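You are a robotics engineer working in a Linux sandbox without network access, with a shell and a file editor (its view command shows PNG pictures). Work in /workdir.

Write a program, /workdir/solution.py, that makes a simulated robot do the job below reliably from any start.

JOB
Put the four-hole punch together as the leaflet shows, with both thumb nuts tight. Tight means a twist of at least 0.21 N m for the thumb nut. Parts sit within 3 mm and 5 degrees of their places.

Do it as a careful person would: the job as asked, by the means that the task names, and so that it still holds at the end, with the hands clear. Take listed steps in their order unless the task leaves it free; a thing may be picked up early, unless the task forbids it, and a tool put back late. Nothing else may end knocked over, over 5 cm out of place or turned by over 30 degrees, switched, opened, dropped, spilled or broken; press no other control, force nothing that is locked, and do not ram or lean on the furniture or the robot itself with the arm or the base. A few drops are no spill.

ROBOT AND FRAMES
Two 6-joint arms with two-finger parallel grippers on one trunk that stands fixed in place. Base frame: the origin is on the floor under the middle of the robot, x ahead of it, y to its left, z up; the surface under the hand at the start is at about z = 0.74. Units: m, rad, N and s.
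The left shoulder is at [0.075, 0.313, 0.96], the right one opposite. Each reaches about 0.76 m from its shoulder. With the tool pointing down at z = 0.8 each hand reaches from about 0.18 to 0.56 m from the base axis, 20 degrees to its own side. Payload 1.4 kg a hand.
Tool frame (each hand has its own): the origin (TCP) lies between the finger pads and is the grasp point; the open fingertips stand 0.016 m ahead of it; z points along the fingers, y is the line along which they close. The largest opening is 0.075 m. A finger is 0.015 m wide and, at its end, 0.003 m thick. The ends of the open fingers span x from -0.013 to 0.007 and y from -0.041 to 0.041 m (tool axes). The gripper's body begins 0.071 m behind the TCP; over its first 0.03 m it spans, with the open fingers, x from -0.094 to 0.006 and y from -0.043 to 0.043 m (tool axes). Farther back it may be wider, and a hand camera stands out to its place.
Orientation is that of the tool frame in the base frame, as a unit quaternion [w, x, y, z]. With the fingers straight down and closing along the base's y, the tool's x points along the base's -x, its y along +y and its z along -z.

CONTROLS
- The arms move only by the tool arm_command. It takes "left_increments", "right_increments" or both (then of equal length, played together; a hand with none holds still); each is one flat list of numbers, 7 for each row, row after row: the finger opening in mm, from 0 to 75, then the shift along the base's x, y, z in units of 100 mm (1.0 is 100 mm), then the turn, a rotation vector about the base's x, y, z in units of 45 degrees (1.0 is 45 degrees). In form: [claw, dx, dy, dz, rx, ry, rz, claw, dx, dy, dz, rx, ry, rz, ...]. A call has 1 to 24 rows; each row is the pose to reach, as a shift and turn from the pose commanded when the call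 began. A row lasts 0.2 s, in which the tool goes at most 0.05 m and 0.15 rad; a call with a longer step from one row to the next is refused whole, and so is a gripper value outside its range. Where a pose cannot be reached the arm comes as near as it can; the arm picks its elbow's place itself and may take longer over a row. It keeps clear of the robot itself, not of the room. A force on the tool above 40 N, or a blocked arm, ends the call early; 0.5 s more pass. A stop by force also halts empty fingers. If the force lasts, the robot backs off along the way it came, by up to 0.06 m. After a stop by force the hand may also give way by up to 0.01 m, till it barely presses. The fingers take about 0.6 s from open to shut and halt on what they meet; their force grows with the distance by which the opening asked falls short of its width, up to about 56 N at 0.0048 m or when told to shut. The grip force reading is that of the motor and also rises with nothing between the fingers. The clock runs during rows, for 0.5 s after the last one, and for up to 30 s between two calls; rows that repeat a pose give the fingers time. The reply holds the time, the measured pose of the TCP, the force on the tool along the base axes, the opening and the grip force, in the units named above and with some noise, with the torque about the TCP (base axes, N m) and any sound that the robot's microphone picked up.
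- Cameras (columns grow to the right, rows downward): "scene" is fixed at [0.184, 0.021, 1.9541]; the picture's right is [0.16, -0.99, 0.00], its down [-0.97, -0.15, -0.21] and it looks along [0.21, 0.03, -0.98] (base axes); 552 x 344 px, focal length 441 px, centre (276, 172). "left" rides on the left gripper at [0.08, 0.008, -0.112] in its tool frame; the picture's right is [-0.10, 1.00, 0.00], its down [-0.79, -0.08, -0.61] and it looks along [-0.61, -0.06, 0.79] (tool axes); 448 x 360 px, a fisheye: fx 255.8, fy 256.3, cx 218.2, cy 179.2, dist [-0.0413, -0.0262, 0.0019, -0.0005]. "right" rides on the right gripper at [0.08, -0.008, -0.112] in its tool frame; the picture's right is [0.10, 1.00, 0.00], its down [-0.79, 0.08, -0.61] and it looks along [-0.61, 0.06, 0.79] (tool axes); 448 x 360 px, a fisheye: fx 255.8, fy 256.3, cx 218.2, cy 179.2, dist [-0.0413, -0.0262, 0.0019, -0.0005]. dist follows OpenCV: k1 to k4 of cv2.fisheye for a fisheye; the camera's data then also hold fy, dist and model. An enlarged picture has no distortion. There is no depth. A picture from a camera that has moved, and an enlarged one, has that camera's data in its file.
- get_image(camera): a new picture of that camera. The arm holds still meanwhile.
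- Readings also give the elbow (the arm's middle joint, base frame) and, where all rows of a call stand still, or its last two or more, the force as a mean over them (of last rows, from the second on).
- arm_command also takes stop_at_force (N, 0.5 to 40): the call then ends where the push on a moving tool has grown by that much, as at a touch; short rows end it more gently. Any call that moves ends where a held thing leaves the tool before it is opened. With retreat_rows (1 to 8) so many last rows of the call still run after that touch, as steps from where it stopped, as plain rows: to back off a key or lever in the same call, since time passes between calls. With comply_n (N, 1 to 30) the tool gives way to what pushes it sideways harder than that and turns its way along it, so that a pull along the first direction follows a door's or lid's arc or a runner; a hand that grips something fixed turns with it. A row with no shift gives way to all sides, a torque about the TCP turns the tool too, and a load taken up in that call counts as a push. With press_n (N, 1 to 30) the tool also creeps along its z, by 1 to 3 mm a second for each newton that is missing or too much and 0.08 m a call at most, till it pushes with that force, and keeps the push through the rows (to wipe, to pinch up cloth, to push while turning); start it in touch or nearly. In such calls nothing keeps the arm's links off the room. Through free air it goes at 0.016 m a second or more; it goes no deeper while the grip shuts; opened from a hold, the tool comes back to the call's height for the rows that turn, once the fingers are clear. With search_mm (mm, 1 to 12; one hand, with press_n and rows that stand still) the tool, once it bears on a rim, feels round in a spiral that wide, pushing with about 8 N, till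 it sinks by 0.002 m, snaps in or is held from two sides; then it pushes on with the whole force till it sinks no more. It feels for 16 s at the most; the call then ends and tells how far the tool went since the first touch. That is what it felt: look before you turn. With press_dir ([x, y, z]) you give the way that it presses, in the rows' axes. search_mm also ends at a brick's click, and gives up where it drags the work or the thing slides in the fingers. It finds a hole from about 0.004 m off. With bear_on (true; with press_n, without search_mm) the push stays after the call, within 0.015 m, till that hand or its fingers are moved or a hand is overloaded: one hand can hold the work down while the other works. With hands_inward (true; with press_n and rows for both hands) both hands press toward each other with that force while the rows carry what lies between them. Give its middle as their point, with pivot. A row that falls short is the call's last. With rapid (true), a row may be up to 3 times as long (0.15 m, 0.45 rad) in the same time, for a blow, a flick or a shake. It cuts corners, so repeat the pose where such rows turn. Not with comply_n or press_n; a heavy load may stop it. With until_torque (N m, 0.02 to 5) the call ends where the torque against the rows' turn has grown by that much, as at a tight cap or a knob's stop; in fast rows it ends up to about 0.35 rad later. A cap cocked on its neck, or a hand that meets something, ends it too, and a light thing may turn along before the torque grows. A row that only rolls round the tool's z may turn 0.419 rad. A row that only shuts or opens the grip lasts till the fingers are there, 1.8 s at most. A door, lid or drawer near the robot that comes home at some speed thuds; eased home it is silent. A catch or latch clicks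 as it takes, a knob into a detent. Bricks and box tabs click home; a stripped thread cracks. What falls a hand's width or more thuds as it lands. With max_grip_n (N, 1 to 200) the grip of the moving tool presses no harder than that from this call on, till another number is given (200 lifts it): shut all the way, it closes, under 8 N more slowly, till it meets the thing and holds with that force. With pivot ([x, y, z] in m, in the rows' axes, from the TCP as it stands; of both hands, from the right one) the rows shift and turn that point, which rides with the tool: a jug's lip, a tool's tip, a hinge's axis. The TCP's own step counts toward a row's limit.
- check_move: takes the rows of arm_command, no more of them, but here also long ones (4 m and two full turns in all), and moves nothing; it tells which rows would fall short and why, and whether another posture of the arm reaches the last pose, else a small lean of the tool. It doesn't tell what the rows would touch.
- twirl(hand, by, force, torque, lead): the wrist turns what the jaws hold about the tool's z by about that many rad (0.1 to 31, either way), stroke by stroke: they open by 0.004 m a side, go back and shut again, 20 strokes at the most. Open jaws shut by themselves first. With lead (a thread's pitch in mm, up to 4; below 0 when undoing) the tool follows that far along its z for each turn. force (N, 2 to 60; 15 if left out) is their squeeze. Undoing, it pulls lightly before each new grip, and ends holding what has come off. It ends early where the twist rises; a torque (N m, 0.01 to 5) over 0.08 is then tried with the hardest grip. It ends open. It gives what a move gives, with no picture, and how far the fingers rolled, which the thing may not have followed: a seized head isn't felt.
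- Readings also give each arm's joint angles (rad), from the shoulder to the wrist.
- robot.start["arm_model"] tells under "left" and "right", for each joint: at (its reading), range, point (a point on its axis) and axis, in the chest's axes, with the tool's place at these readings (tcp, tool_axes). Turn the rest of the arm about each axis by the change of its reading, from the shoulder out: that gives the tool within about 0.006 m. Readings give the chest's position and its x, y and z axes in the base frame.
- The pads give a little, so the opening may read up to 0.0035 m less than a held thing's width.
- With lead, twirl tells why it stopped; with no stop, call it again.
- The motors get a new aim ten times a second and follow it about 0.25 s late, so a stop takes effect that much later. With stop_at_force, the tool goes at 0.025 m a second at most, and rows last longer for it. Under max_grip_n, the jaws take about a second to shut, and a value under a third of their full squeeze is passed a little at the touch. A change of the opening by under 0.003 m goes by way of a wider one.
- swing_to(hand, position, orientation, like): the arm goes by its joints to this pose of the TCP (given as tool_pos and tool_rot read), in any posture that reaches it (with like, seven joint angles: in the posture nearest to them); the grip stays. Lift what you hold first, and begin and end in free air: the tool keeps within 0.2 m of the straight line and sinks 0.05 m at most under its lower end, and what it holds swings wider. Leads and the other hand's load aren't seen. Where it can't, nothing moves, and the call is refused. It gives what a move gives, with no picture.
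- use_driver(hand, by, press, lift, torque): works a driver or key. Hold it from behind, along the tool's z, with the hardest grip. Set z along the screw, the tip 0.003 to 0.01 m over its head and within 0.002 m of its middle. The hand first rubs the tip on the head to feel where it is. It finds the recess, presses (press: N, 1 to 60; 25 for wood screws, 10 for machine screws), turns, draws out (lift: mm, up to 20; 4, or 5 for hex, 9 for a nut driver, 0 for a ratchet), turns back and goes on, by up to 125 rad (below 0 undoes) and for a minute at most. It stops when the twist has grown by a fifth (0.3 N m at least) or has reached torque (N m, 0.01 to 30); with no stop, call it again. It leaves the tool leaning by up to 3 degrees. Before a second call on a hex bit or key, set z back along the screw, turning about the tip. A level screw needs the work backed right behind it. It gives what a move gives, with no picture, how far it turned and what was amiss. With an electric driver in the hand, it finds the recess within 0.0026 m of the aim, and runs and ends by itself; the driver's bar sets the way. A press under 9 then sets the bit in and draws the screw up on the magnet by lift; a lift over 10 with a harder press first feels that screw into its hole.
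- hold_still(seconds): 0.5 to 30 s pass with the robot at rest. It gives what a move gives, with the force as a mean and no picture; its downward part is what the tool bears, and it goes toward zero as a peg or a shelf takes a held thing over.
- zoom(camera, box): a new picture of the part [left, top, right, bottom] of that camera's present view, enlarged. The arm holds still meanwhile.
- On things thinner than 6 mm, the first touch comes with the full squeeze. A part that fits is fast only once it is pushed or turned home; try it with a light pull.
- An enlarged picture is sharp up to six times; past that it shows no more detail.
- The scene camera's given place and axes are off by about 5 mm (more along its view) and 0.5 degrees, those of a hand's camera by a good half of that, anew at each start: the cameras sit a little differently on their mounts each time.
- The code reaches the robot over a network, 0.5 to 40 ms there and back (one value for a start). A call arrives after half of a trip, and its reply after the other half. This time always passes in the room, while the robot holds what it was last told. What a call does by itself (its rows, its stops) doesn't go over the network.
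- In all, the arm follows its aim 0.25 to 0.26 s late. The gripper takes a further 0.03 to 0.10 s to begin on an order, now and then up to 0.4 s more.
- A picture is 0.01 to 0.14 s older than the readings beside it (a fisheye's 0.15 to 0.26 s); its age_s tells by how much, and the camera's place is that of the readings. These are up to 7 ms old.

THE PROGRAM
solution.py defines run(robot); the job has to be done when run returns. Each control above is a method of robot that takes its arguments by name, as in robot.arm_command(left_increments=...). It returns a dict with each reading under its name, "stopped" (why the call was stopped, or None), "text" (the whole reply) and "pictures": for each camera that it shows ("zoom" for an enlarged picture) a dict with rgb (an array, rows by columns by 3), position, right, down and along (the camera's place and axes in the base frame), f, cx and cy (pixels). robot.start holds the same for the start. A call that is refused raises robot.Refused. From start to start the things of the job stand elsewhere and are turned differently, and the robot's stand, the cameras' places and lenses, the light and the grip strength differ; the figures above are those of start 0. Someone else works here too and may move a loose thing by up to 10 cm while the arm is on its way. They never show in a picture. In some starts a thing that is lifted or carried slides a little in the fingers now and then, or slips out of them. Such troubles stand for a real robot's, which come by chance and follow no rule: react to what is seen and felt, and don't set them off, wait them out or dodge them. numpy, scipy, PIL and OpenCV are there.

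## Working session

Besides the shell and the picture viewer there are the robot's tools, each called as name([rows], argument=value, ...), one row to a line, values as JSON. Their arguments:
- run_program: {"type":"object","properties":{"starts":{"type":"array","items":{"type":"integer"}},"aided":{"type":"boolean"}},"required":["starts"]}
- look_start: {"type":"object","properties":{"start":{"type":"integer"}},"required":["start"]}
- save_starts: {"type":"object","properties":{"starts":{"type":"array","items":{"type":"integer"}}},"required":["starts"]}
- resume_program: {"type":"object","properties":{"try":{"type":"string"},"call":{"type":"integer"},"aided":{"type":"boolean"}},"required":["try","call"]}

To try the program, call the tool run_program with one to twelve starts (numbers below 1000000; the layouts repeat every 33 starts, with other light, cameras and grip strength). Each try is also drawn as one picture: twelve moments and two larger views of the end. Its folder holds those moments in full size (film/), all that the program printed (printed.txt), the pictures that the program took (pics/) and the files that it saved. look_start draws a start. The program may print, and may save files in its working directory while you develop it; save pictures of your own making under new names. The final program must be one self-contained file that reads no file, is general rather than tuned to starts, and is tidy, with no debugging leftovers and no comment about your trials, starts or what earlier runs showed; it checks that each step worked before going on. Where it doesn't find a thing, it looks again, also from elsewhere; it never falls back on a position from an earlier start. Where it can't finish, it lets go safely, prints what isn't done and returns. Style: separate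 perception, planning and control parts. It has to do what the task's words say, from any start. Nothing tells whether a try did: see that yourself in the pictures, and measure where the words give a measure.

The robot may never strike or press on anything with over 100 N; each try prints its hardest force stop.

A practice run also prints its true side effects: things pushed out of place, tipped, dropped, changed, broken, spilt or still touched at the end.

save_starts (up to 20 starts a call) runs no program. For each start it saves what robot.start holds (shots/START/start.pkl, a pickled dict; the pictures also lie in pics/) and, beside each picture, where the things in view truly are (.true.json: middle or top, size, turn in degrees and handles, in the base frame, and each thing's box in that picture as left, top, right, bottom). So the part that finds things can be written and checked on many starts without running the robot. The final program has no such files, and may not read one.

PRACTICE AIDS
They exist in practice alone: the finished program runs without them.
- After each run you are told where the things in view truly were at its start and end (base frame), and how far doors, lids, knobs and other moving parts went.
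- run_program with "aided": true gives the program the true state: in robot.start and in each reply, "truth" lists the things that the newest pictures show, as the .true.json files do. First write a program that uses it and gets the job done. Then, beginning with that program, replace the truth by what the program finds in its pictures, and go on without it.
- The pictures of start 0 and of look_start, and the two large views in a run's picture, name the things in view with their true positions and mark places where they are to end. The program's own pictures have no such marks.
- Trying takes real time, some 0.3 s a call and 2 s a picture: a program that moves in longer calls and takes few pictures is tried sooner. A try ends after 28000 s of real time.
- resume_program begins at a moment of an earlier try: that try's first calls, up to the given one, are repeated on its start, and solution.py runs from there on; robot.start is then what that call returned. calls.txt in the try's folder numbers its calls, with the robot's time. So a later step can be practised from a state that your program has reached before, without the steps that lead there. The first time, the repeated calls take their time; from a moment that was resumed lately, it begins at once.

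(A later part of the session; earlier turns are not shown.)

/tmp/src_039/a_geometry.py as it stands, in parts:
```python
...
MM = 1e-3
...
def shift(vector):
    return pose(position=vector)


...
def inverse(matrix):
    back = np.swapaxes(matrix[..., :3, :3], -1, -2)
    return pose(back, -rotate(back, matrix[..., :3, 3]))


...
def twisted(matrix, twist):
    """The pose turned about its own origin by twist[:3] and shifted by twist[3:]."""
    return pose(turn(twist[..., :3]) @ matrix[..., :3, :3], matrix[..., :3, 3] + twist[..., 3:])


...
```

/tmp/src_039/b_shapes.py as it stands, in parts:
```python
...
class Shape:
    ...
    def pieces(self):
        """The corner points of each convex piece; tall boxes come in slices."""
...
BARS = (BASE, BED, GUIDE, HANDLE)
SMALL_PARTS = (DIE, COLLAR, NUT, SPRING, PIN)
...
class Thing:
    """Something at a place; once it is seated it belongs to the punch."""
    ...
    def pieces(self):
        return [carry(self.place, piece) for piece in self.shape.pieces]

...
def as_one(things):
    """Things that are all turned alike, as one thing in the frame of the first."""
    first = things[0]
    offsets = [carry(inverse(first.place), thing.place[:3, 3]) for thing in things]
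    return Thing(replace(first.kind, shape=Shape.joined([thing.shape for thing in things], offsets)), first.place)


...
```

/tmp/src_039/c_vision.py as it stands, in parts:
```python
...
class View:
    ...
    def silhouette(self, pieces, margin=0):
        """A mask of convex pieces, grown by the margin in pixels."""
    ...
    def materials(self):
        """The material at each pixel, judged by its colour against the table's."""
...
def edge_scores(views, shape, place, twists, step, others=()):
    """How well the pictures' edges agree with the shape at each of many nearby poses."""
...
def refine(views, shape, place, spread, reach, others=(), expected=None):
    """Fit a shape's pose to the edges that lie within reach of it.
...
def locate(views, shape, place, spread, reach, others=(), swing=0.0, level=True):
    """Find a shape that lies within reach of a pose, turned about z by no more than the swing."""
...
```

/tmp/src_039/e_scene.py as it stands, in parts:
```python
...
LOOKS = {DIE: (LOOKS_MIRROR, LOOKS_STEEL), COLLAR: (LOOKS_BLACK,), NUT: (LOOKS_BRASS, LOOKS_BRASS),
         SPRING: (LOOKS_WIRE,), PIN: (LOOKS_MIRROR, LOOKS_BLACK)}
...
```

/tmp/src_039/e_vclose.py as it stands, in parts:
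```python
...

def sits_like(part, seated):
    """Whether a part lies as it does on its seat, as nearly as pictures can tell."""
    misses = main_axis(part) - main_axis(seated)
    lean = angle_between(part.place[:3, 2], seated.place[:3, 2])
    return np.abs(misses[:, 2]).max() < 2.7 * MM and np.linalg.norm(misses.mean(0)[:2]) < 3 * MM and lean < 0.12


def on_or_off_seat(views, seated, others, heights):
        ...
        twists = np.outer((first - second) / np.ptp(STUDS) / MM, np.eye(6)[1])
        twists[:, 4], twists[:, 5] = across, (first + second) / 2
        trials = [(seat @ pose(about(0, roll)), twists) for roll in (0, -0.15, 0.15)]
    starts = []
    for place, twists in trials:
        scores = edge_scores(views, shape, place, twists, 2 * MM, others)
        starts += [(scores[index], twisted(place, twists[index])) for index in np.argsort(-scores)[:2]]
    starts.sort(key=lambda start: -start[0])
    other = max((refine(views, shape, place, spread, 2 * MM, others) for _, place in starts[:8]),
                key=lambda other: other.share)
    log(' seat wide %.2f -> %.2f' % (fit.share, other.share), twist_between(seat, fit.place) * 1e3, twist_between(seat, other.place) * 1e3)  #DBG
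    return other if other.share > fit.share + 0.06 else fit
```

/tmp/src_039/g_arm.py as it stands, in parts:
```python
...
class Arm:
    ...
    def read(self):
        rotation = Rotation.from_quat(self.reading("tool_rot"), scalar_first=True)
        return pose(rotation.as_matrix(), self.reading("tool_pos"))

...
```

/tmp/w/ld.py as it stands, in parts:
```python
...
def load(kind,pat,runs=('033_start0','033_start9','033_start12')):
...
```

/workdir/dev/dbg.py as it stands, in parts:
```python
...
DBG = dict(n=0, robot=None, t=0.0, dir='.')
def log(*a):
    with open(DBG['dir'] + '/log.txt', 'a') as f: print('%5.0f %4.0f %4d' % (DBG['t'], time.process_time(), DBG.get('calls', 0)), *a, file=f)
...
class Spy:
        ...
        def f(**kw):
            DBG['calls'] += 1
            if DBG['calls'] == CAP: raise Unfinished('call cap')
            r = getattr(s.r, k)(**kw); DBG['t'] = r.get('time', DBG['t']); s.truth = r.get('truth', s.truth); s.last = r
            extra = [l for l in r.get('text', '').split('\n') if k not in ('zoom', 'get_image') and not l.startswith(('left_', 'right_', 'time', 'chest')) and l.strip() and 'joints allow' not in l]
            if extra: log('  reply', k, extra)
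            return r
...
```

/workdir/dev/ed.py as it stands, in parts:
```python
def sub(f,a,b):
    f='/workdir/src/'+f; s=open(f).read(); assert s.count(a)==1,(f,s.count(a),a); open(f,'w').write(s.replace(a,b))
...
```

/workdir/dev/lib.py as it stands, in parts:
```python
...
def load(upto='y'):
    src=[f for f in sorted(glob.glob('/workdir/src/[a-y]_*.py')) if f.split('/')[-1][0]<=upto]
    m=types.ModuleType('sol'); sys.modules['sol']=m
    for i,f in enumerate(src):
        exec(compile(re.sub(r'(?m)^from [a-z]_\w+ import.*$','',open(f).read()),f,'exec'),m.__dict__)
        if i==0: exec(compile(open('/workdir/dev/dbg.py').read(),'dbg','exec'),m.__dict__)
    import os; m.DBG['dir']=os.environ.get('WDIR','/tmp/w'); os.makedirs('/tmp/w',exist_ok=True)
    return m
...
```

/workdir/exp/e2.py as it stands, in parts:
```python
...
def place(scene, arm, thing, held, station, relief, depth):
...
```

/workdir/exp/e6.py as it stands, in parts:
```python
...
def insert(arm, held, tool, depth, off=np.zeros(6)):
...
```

```bash
cd /workdir && python3 - <<'E'
import sys; sys.path.insert(0,'/workdir/dev')
from ed import *
sub('e_vclose.py','''def sits_like(part, seated):''','''def locate_punch(views, shape, place, reach, hiding):
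    """Fit the punch near a pose; its long edges also fit where it has slid lengthwise, so that is tried too."""
    spread = [0.005, 0.005, 1.5 * reach, reach, reach, 0.003]
    fit = locate(views, shape, place, spread, reach, hiding)
    slides = np.outer(np.arange(-20, 21) * 1.5 * MM, np.r_[0, 0, 0, fit.place[:3, 0]])
    best = slides[edge_scores(views, shape, fit.place, slides, 1.5 * MM, hiding).argmax()]
    if np.linalg.norm(best) > 2 * MM:
        other = locate(views, shape, twisted(fit.place, best), spread, 3 * MM, hiding)
        log(' slid %.2f -> %.2f' % (fit.share, other.share), best[3:] * 1e3)  #DBG
        fit = other if other.share > fit.share + 0.04 else fit
    return fit


def colour_match(views, part):
    """How well the colours where the thick piece of a small part would be agree with it, from -1 to 1."""
    seen = np.concatenate([view.materials[view.silhouette(part.pieces[-1:]) & ~view.masked] for view in views])
    return LOOKS[part.kind][-1][seen].sum() / max(1, len(seen))


def sits_like(part, seated):''')
sub('e_vclose.py','''    other = max((refine(views, shape, place, spread, 2 * MM, others) for _, place in starts[:8]),
                key=lambda other: other.share)
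''','''
    def merit(some):
        return some.share + (0.3 * colour_match(views, Thing(seated.kind, some.place)) if seated.kind.small else 0)

    other = max((refine(views, shape, place, spread, 2 * MM, others) for _, place in starts[:8]), key=merit)
''')
sub('e_vclose.py','return other if other.share > fit.share + 0.06 else fit','return other if merit(other) > merit(fit) + 0.06 else fit')
E
grep -n "def twisted" -A8 src/a_geometry.py; grep -n "def twist_between" -A8 src/a_geometry.py; cat dev/lib.py | head -30
cat > /tmp/w/slide.py <<'E'
exec(open('/tmp/w/ld.py').read())
import time
K={k.name:k for k in BARS+SMALL_PARTS}
rng=np.random.default_rng(0)
res=[]
for run in sys.argv[1:]:
  for D in load(None,'ref',[run])[::2]:
    parts=[Thing(K[n],p) for n,p in D['punch']]
    punch=as_one(parts); hiding=[Thing(K[n],p) for n,p in D['hiding']]
    views=D['shots'][0].views()
    spread=[0.005,0.005,0.0105,0.007,0.007,0.003]
    f0=locate(views,punch.shape,D['place'],spread,0.007,hiding)
    f1=locate_punch(views,punch.shape,D['place'],0.007,hiding)
    d=rng.choice([-1,1])*rng.uniform(10,25)*MM
    p=f1.place@shift([d,0,0])
    g0=locate(views,punch.shape,p,spread,0.007,hiding); g1=locate_punch(views,punch.shape,p,0.007,hiding)
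    al=lambda a,b:(inverse(a.place)@b.place)[0,3]*1e3
    res.append((abs(al(f1,g0))<2,abs(al(f1,g1))<2))
    if abs(al(f0,f1))>1 or abs(al(f1,g1))>2: print(run,D['n'],D['kind'],len(hiding),'plain %.2f new %.2f moved %.1f | perturbed %.0f: old %.2f err %.1f new %.2f err %.1f'%(f0.share,f1.share,al(f0,f1),d*1e3,g0.share,al(f1,g0),g1.share,al(f1,g1)))
print(len(res),np.mean(res,0))
E
python3 build.py; time OMP_NUM_THREADS=1 python3 /tmp/w/slide.py 039_start7 039_start3 039_start15 039_start18 2>&1 | tail -60
```

```text
77:def twisted(matrix, twist):
78-    """The pose turned about its own origin by twist[:3] and shifted by twist[3:]."""
79-    return pose(turn(twist[..., :3]) @ matrix[..., :3, :3], matrix[..., :3, 3] + twist[..., 3:])
80-
81-
82-def twist_between(start, end):
83-    rotation = end[..., :3, :3] @ np.swapaxes(start[..., :3, :3], -1, -2)
84-    return np.concatenate([turn_vector(rotation), end[..., :3, 3] - start[..., :3, 3]], -1)
85-
82:def twist_between(start, end):
83-    rotation = end[..., :3, :3] @ np.swapaxes(start[..., :3, :3], -1, -2)
84-    return np.concatenate([turn_vector(rotation), end[..., :3, 3] - start[..., :3, 3]], -1)
85-
86-
87-def raised(matrix, height):
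88-    return shift(np.multiply.outer(height, UP)) @ matrix
89-
90-
import sys,glob,re,types
def load(upto='y'):
    src=[f for f in sorted(glob.glob('/workdir/src/[a-y]_*.py')) if f.split('/')[-1][0]<=upto]
    m=types.ModuleType('sol'); sys.modules['sol']=m
    for i,f in enumerate(src):
        exec(compile(re.sub(r'(?m)^from [a-z]_\w+ import.*$','',open(f).read()),f,'exec'),m.__dict__)
        if i==0: exec(compile(open('/workdir/dev/dbg.py').read(),'dbg','exec'),m.__dict__)
    import os; m.DBG['dir']=os.environ.get('WDIR','/tmp/w'); os.makedirs('/tmp/w',exist_ok=True)
    return m
load()
3280 lines
039_start7 13 die 0 plain 0.91 new 0.91 moved 0.0 | perturbed -22: old 0.79 err -21.9 new 0.79 err -21.9
039_start7 21 die 0 plain 0.90 new 0.90 moved 0.0 | perturbed 21: old 0.79 err 18.7 new 0.79 err 18.7
039_start7 42 paper bed 1 plain 0.79 new 0.92 moved -10.9 | perturbed 10: old 0.80 err 10.7 new 0.92 err -0.4
039_start7 48 collar 0 plain 0.53 new 0.75 moved -17.9 | perturbed -11: old 0.61 err -6.1 new 0.76 err -0.0
039_start7 61 collar 1 plain 0.66 new 0.84 moved -10.9 | perturbed 23: old 0.62 err 23.4 new 0.84 err -0.0
039_start7 107 guide bar 1 plain 0.99 new 0.99 moved 0.0 | perturbed 20: old 0.99 err 21.7 new 0.99 err 21.7
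039_start3 21 die 0 plain 0.88 new 0.88 moved 0.0 | perturbed -11: old 0.84 err -6.8 new 0.84 err -6.8
039_start3 30 die 0 plain 0.80 new 0.80 moved 0.0 | perturbed -17: old 0.76 err -8.5 new 0.76 err -8.5
039_start3 45 paper bed 1 plain 0.99 new 0.99 moved 0.0 | perturbed 13: old 0.95 err 10.3 new 0.95 err 10.3
039_start3 165 handle bar 1 plain 1.00 new 1.00 moved 0.0 | perturbed 25: old 1.00 err 23.1 new 1.00 err 23.1
039_start3 174 handle bar 1 plain 0.97 new 0.97 moved 0.0 | perturbed 10: old 0.96 err 10.3 new 0.96 err 10.3
039_start15 13 die 0 plain 0.60 new 0.60 moved 0.0 | perturbed -25: old 0.87 err -24.7 new 0.87 err -24.7
039_start15 21 die 0 plain 0.90 new 0.90 moved 0.0 | perturbed -17: old 0.87 err -15.8 new 0.87 err -15.8
039_start15 65 guide bar 1 plain 1.00 new 1.00 moved 0.0 | perturbed -19: old 1.00 err -20.6 new 1.00 err -20.6
039_start15 154 handle bar 1 plain 1.00 new 1.00 moved 0.0 | perturbed -19: old 1.00 err -18.0 new 1.00 err -18.0
039_start18 21 die 0 plain 0.90 new 0.90 moved 0.0 | perturbed -11: old 0.91 err -10.8 new 0.91 err -10.8
039_start18 40 paper bed 1 plain 0.79 new 0.79 moved 0.0 | perturbed -15: old 0.83 err -4.3 new 0.83 err -4.3
039_start18 65 guide bar 1 plain 1.00 new 1.00 moved 0.0 | perturbed 12: old 1.00 err 10.5 new 1.00 err 10.5
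129 [0.  0.9]
real	0m42.859s
user	0m39.473s
sys	0m3.299s
```

```bash
cd /workdir && grep -n "punch fits" runs/039_start7/log.txt | cut -c1-150; python3 - <<'E'
import glob,pickle
for run in ('039_start7','039_start9'):
  print(run,[f[-8:-4] for f in sorted(glob.glob('runs/%s/dbg/held*.pkl'%run)) if pickle.load(open(f,'rb'))['kind']=='thumb nut'])
E
awk '$3>=336 && $3<=407' runs/039_start9/log.txt | grep "held\|close\|delta\|ref\|wide" | cut -c1-150
```

```text
302:  792  107  510 punch fits ['0.61', '0.61', '0.25'] [-0.  -0.  -3.8 -6.5 17.2  0. ]
365: 1123  115  650 punch fits ['0.69', '0.69', '0.30'] [ 0.  -0.   7.9 -0.8 -0.9 -0. ]
597: 1925  172 1087 punch fits ['0.62', '0.62', '0.34'] [ 0.   0.  -9.  -0.9  2.   0. ]
039_start7 ['0116', '0117', '0119', '0121', '0127', '0128', '0131', '0135', '0136', '0138', '0140', '0142', '0144', '0146', '0147', '0151', '0152', '0154', '0155', '0157', '0158']
039_start9 ['0075', '0076', '0078', '0080', '0082', '0084', '0086', '0087', '0090', '0091', '0098', '0099', '0101', '0102']
  545   83  336  ref 0.78 1973 [  1.4 -13.7  -5.4   0.4  -1.2  -1.6] sd [2.5 4.1 2.5 0.4 0.3 0.3]
  552   85  340   close 2 t0 845 c0.74 e0.70 fit 0.54
  552   86  340   close 2 t25 974 c0.87 e0.79 fit 0.64
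  552   86  340   close 2 t34 960 c0.85 e0.77 fit 0.72
  552   86  340  delta [ -67.5 -620.8   -1.3    5.5   -1.6   -2.2] no truth
  565   89  347   close 2 t36 1075 c0.92 e0.73 fit 0.84
  565   89  347  delta [10.6 27.7  5.5  1.   0.2  2.1] no truth
  572   90  350  closed 0.0253 54.0 miss [-3.9  1.1 -3.2  2.  -0.7  0.6]
  574   90  352  held [-0.2 -0.  15.7] [  2.3 -25.9  -2.3  -2.5   0.4   1.9] 0.87 no truth
  579   90  354  held [-2.5  0.4 17.6] [ 1.3 -9.1 -1.2 -0.4 -0.   0.6] 0.91 no truth
  579   90  355  ref 0.67 2637 [-0.9  0.8  7.1  0.9  2.1  1.5] sd [1.7 2.2 0.9 0.2 0.2 0.3]
  604   90  364  held [-2.8  0.4 18.2] [ 0.7 -7.4 -0.7 -0.1  0.   0.1] 0.90 no truth
  604   90  365  ref 0.67 2545 [-1.7  0.4 -1.6 -0.4 -0.9  0.1] sd [1.8 2.2 0.9 0.2 0.2 0.3]
  634   90  375  held [-2.9  0.4 18.3] [-0.3  2.1  0.2  0.1 -0.  -0.2] 0.90 no truth
  634   90  376  ref 0.48 2460 [  0.5 -25.2  -4.    3.3  -2.    7.8] sd [2.  2.  0.9 0.2 0.2 0.4]
  664   91  386  held [-2.8  0.4 18.1] [-0.7  0.9  0.6  0.1  0.  -0.1] 0.88 no truth
  664   91  387  ref 0.49 2482 [ 0.3 -4.9 -3.4  0.8 -1.8  0.6] sd [2.  2.  1.  0.2 0.2 0.4]
  694   91  397  held [-2.7  0.4 18.1] [-0.6 -1.3  0.5  0.  -0.   0.1] 0.87 no truth
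  694   91  398  ref 0.49 2408 [ 0.   1.1  0.7 -1.   0.5 -0.5] sd [2.  2.  1.  0.2 0.2 0.4]
```

```bash
cd /workdir && wc -l src/*.py && ls runs | tail -15 && ls exp dev
```

```text
   201 src/a_geometry.py
   320 src/b_shapes.py
   326 src/c_vision.py
   160 src/d_calib.py
   485 src/e_scene.py
   178 src/e_vclose.py
   365 src/f_plan.py
   232 src/g_arm.py
   160 src/h_scene.py
   451 src/i_handling.py
   160 src/j_nuts.py
   157 src/y_job.py
    18 src/z_run.py
  3213 total
037_start7
038_start16
038_start7
039_start1
039_start10
039_start12
039_start13
039_start15
039_start16
039_start17
039_start18
039_start3
039_start6
039_start7
039_start9
dev:
__pycache__
boot.py
boot2.py
cal1.py
cal2.py
cal3.py
cal4.py
cal5.py
calv.py
close.py
dbg.py
dims.py
ed.py
err1.py
err2.py
err3.py
ev.sh
fake.py
feelsim.py
fing.py
fit0.py
fits.py
gam.py
guard.py
held.py
kin.py
lib.py
meas.py
meas2.py
miss.py
mos.py
nuts.py
par.sh
pfit.py
pic.py
plan.py
plot.py
refs.py
replay.py
shapefit.py
sheet.py
small.py
snd.py
starts.json
surv.py
trunk.py
truth.py
truths.json
vis0.py

exp:
e1.py
e2.py
e3.py
e4.py
e5.py
e6.py
e7.py
e8.py
elbow.py
fric.py
lag.py
proto.py
self.py
shake.py
survey.py
wl.py
```

```bash
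cd /workdir && cat src/j_nuts.py src/y_job.py src/z_run.py
```

```text
from i_handling import *  #DBG


class Screwing(Fitting):
    """Starts a thumb nut on its stud, runs it down stroke by stroke, and tightens it."""

    LEAD = 1.25 * MM
    TURNS_TO_TAKE, LEAST_TURNS, MOST_TURNS = 0.6, 4.0, 11.0
    WIDE = NUT.width + 16 * MM
    LIGHT_GRIP = 15
    # The joints' friction adds up to 0.1 N m to the twist that is read.
    AIMED_TWIST, LEAST_TWIST = 0.42, 0.34

    def __init__(self, handling, step, spot):
        super().__init__(handling, step, spot)
        self.tools, self.axis, self.turns = None, None, 0.0

    def stroke(self, tool):
        """The poses that a tool pose takes on the widest stroke about the stud, a quarter radian apart."""
        point = self.seat[:3, 3]
        first, last = widest_stroke(self.arm.model, self.handling.relief, tool, point, self.WIDE)
        if first - last < 0.5 or angle_between(tool[:3, 2], -UP) > 0.38:
            raise Setback("the thumb nut can't be turned as it is held")
        angles = np.linspace(first, last, 2 + int((first - last) / 0.25))
        return raised(spun(tool, point, angles), (angles - first) / (2 * np.pi) * self.LEAD)

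    @property
    def sweep(self):
        """The angle of the present stroke."""
        return np.linalg.norm(twist_between(self.tools[:-1], self.tools[1:])[:, :3], axis=1).sum()

    def arrive(self):
        tool = self.stroke(self.handling.tool_for(Station(self.seat)))[0]
        self.handling.bring(raised(tool, self.clear + 20 * MM))

    def note(self, text):  #DBG
        a = self.arm; log('  nut', text, 'open %.1f' % (a.opening * 1e3), 'grip', a.reading('gripper_force'), 'moment', a.reading('moment'), 'tcp', (a.tool[:3, 3] - self.seat[:3, 3]) * 1e3, 'yaw %.1f' % np.degrees(yaw_of(a.tool)))  #DBG

    def turn_on(self, strokes):
        """Turn the nut through some strokes while pressing it on its stud."""
        arm, tools = self.arm, self.tools
        for again in range(strokes):
            if again:
                nut = self.handling.carried.place
                self.turn_back(self.LIGHT_GRIP)
                self.handling.held.place = inverse(arm.tool) @ nut
            arm.trace(np.concatenate([line(a, b)[[4, 9]] for a, b in zip(tools, tools[1:])]), -2.0 * UP)
            self.note('turned %d' % len(tools))  #DBG

    def start_thread(self):
        """Set the nut on the stud and turn it until a light pull no longer lifts it.

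        Leaves the stroke at a height at which the fingers hold the nut all the way down and clear the guide bar.
        """
        arm, depth = self.arm, self.step.depth
        for attempt, (farther, radius, press, drag) in enumerate(self.TRIES):
            self.line_up()
            stroke = self.stroke(self.tool())
            self.tools = tools = shift(farther * self.away + (depth - 3 * MM) * UP) @ stroke
            arm.follow(raised(tools[:1], 9 * MM), settle=True)
            arm.land(tools[0], 0.02, 1.5)
            self.note('landed')  #DBG
            if attempt:
                arm.feel(raised(tools[0], 3 * MM), self.seat[:3, 3], 0.7 * radius, press, drag, rows=23)
                self.note('felt')  #DBG
            self.turn_on(max(1, round(2 * np.pi * self.TURNS_TO_TAKE / self.sweep)) if attempt else 1)
            before = arm.tool
            arm.land(raised(before, 9 * MM), 0.02)
            self.note('pulled')  #DBG
            if arm.tool[2, 3] - before[2, 3] < 3.5 * MM:
                arm.land(before)
                face = (before @ self.handling.held.place)[2, 3]
                tips = carry(before, Gripper.finger_skin(NUT.width))[:, 2].min() - face
                log('  nut h %.1f' % (tips * 1e3))  #DBG
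                self.tools = raised(stroke, before[2, 3] - stroke[-1, 2, 3] + 3.2 * MM - tips)
                return
            arm.rise(17 * MM)
            arm.follow(raised(tools[::-1], 23 * MM))
        raise Misfit("the thumb nut doesn't take on its thread")

    def turn_back(self, force):
        """Let the nut go, and grip it again at the start of a stroke."""
        arm, tools = self.arm, self.tools
        arm.release(self.WIDE)
        now = np.linalg.norm(twist_between(arm.goal, tools), axis=1).argmin()
        arm.play(arm.aims(np.concatenate([tools[now::-1], tools[:1]])), tools[0], rapid=True)
        arm.set_grip(0, max_grip_n=force)
        if not self.handling.holding:
            self.note('missed')  #DBG
            self.tools = raised(tools, 2 * MM if arm.opening > NUT.width else -2 * MM)
            raise Setback("the fingers missed the thumb nut on its stud")

    def run_down(self):
        """Turn the nut through a stroke with a light grip; False if the twist rose on the way."""
        self.turn_back(self.LIGHT_GRIP)
        try:
            self.arm.play(self.arm.aims(self.tools[1:]), self.tools[-1], rapid=True, until_torque=0.2)
        except Stopped:
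            self.note('stopped')  #DBG
            return False
        self.note('stroke')  #DBG
        self.turns += self.sweep / (2 * np.pi)
        return True

    def tighten(self):
        """Turn the nut in small steps with the hardest grip; True once the twist shows that it is tight."""
        arm, twists = self.arm, []
        self.turn_back(arm.FULL_GRIP)
        for tool in spun(self.tools[0], self.axis, -np.arange(0.04, min(self.sweep, 1.0), 0.04)):
            arm.play([arm.aims(tool)] * 2, tool)
            twists.append(arm.reading("moment")[2])
            if twists[-1] > self.AIMED_TWIST:
                break
        log('  twists', twists); self.note('tight')  #DBG
        return twists[-1] > self.AIMED_TWIST or np.mean(twists[-3:]) > self.LEAST_TWIST

    def screw_down(self):
        """Turn the nut stroke by stroke until it is tight, and lift the hand off it.

        If it comes tight far too soon, the fingers may have caught the guide bar, so they go on a little higher.
        """
        tight, setbacks, lifts = False, 0, 0
        while not tight and setbacks < 8:
            try:
                if self.turns > self.MOST_TURNS or not self.run_down():
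                    tight = self.tighten()
                    setbacks += not tight
            except Setback as setback:  #DBG
                log('  nut setback', setback.args[0]); setbacks += 1  #DBG
            except Setback:
                setbacks += 1
            if tight and self.turns < self.LEAST_TURNS and lifts < 2:
                self.tools, tight, lifts = raised(self.tools, 2 * MM), False, lifts + 1
        log('  nut turns %.1f' % self.turns)  #DBG
        self.arm.release(self.WIDE)
        self.arm.rise(HOVER)
        if not tight:
            raise Unfinished("a thumb nut doesn't come tight")

    def fit(self):
        self.arrive()
        self.start_thread()
        self.axis = self.seat[:3, 3]
        self.thing.place, self.handling.held = self.seat, None
        self.screw_down()

    def check(self, views):
        """A nut that is seen to stand high is turned on; if it still isn't seen to be down, that is reported."""
        for last in (False, False, True):
            try:
                return super().check(views)
            except Setback as doubt:
                log('DOUBT', doubt.args[0])  #DBG
                if last:
                    return self.scene.remarks.append(doubt.args[0])
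            self.tools, self.turns = raised(self.tools, 1.5 * MM), self.LEAST_TURNS
            self.arm.travel(raised(self.tools[0], HOVER), Relief(self.scene.things), grip=OPEN)
            self.arm.glide(self.tools[0], grip=self.WIDE)
            self.screw_down()
            views = self.view_from_here()
from j_nuts import *  #DBG


# =============================================================================
# The job: the leaflet's steps
# =============================================================================

class Job:
    """Works through the steps, and tries again after a setback."""

    MOST_MOVES = 14
    # Where a part of one kind doesn't fit, those of another kind are looked at again.
    RESTS_ON = {BED: DIE, GUIDE: COLLAR, PIN: SPRING, HANDLE: PIN}

    def __init__(self, scene):
        self.scene = scene
        self.handling = None
        self.tried = set()

    def part_on(self, step, spot):
        seat = step.seat(self.scene.base.place, spot)
        return next((thing for thing in self.scene.punch[1:] if np.allclose(thing.place, seat, atol=MM)), None)

    def seats(self, step):
        """The free seats of a step, by their spots."""
        return {spot: step.seat(self.scene.base.place, spot) for spot in step.spots if not self.part_on(step, spot)}

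    def open_steps(self):
        return [step for step in STEPS if self.seats(step)]

    def choose(self, step, goals):
        """The loose part that is the easiest to bring to a goal, and its first move or stroke.

        A part that lies loose on the punch comes first, as it may be in the way of the others.
        """
        scene = self.scene
        planners = [Planner([arm.model for arm in scene.arms], thing, scene.besides(thing), scene.bare)
                    for thing in scene.all(step.kind) if not thing.seated]
        choices = [(planner.first_move(goals), planner.thing) for planner in planners]
        if not any(move for move, _ in choices):
            choices = [(planner.raking(), planner.thing) for planner in planners]
        if not any(move for move, _ in choices):
            raise Missing(f"no {step.kind.name} is within reach", *[planner.thing for planner in planners])
        return min((choice for choice in choices if choice[0]),
                   key=lambda choice: (not scene.base.floors_under(choice[1].middle, 0), choice[0].cost))

    def fit(self, step, spot):
        """Fit the held part and look at it; should it slip, it may still have dropped into its seat."""
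        handling = self.handling
        fitting = (Screwing if step.kind is NUT else Fitting)(handling, step, spot)
        self.tried.add((step, spot))
        try:
            fitting.fit()
        except Setback:
            if handling.holding or handling.held is None or step.kind is NUT:
                raise
            if np.linalg.norm((handling.carried.middle - fitting.seat[:3, 3])[:2]) > 15 * MM:
                raise
            handling.give_up()
        self.handling = None
        self.confirm(fitting, fitting.view_from_here())

    def confirm(self, checking, views):
        """Count a part as seated if pictures show it so, and follow the punch if they show that it has shifted."""
        scene, thing = self.scene, checking.thing
        thing.seated = False
        checking.check(views)
        if np.linalg.norm((checking.punch.bounds - as_one(scene.punch).bounds)[:, :2], axis=1).max() > 12 * MM:
            log('PUNCH MOVED', twist_between(scene.base.place, checking.punch.place) * 1e3)  #DBG
            scene.move_punch(checking.punch.place)
        thing.place, thing.seated = checking.step.seat(scene.base.place, checking.spot), True

    def inspect(self, thing, step, spot):
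        """Look at a seat and its part with the arm that gets there best."""
        checking = min((Checking(self.scene, arm, thing, step, spot) for arm in self.scene.arms),
                       key=lambda checking: checking.next_lookout([])[0])
        self.scene.clear_for(checking.arm.model)
        self.confirm(checking, [])

    def review(self, step):
        """Look again at the parts that those of a step are to rest on."""
        for earlier in STEPS:
            for spot in earlier.spots if earlier.kind is self.RESTS_ON.get(step.kind) else ():
                thing = self.part_on(earlier, spot)
                if thing and not (spot in step.spots and self.part_on(step, spot)):
                    self.inspect(thing, earlier, spot)

    def search_seats(self, step):
        """Parts that aren't found anywhere else may have got onto their seats unseen."""
        for spot, seat in self.seats(step).items():
            if step.kind in self.scene.missing() and (step, spot) in self.tried:
                thing = Thing(step.kind, seat)
                self.scene.things.append(thing)
                try:
                    self.inspect(thing, step, spot)
                except Missing:
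                    self.scene.things.remove(thing)

    def move_one(self, step):
        """Bring one part nearer to a free seat; True if it now sits there."""
        goals = {spot: Station(seat, final=True) for spot, seat in self.seats(step).items()}
        move, thing = self.choose(step, list(goals.values()))
        arm = self.scene.clear_for(move.model)
        log('PICK', step.kind.name, arm.side, thing.middle * 1e3, 'tilt %.0f' % np.degrees(thing.tilt), 'cost %.1f' % move.cost, 'pitch %.0f' % np.degrees(angle_between(move.tool[:3, 2], -UP)), 'elbow %.2f' % arm.model.posture(move.tool)[2], 'rake' if isinstance(move, Stroke) else 'final' if move.station.final else 'relay')  #DBG
        self.handling = Handling(self.scene, arm, thing)
        arm.model.failures.append(move.tool)
        if isinstance(move, Stroke):
            self.handling.rake(move)
            arm.model.failures.pop()
        else:
            self.handling.take(move.tool)
            arm.model.failures.pop()
            if move.station.final:
                self.fit(step, next(spot for spot, goal in goals.items() if goal is move.station))
                log('SEATED', step.kind.name)  #DBG
            else:
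                self.handling.put_aside(move.station)
        self.handling = None
        return thing.seated

    def empty_hand(self):
        if self.handling:
            self.handling.give_up()
            self.handling = None

    def recover(self, setback):
        """Empty the hand after a setback, and look for what has gone."""
        self.empty_hand()
        if isinstance(setback, Misfit):
            self.scene.find_punch()
            self.review(self.open_steps()[0])
        if isinstance(setback, Missing):
            self.scene.search(self.open_steps()[0].kind, setback.args[1:])
            self.search_seats(self.open_steps()[0])

    def assemble(self):
        setback, moves = None, 0
        while self.open_steps():
            try:
                if setback:
                    self.recover(setback)
                setback = None
                moves = 0 if not self.open_steps() or self.move_one(self.open_steps()[0]) else moves + 1
            except Setback as trouble:
                log('SETBACK', trouble.args[0])  #DBG
                setback, moves = trouble, moves + 1
            if moves > self.MOST_MOVES:
                raise Unfinished(setback.args[0] if setback else "a part can't be brought to its seat")

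    def stand_clear(self):
        """Put down whatever is held, and take both hands away from the punch."""
        for action in [self.empty_hand] * 2 + [lambda arm=arm: arm.park(Relief(self.scene.things))
                                               for arm in self.scene.arms]:
            try:
                action()
            except (Setback, Unfinished) as trouble:
                print(f"While standing clear: {trouble.args[0]}.")
def run(robot):
    scene = Scene([Arm(robot, side) for side in ("left", "right")])
    robot, scene = begin(robot); log('start', which_start(robot) if robot.truth else '?')  #DBG
    job = Job(scene)
    try:
        scene.survey()
        checkpoint('survey', scene)  #DBG
        job.assemble()
    except (Setback, Unfinished) as trouble:
        log('FAILED', trouble.args[0])  #DBG
        left = ", ".join(step.kind.name for step in (job.open_steps() if scene.all(BASE) else STEPS))
        print(f"Not finished: {trouble.args[0]}. Still to be fitted: {left}.")
    else:
        print("The punch is put together, and both thumb nuts are tight.")
    for remark in scene.remarks:
        print(f"In doubt: {remark}.")
    job.stand_clear()
    log('END', 'peak', peak()); checkpoint('end', scene)  #DBG
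```

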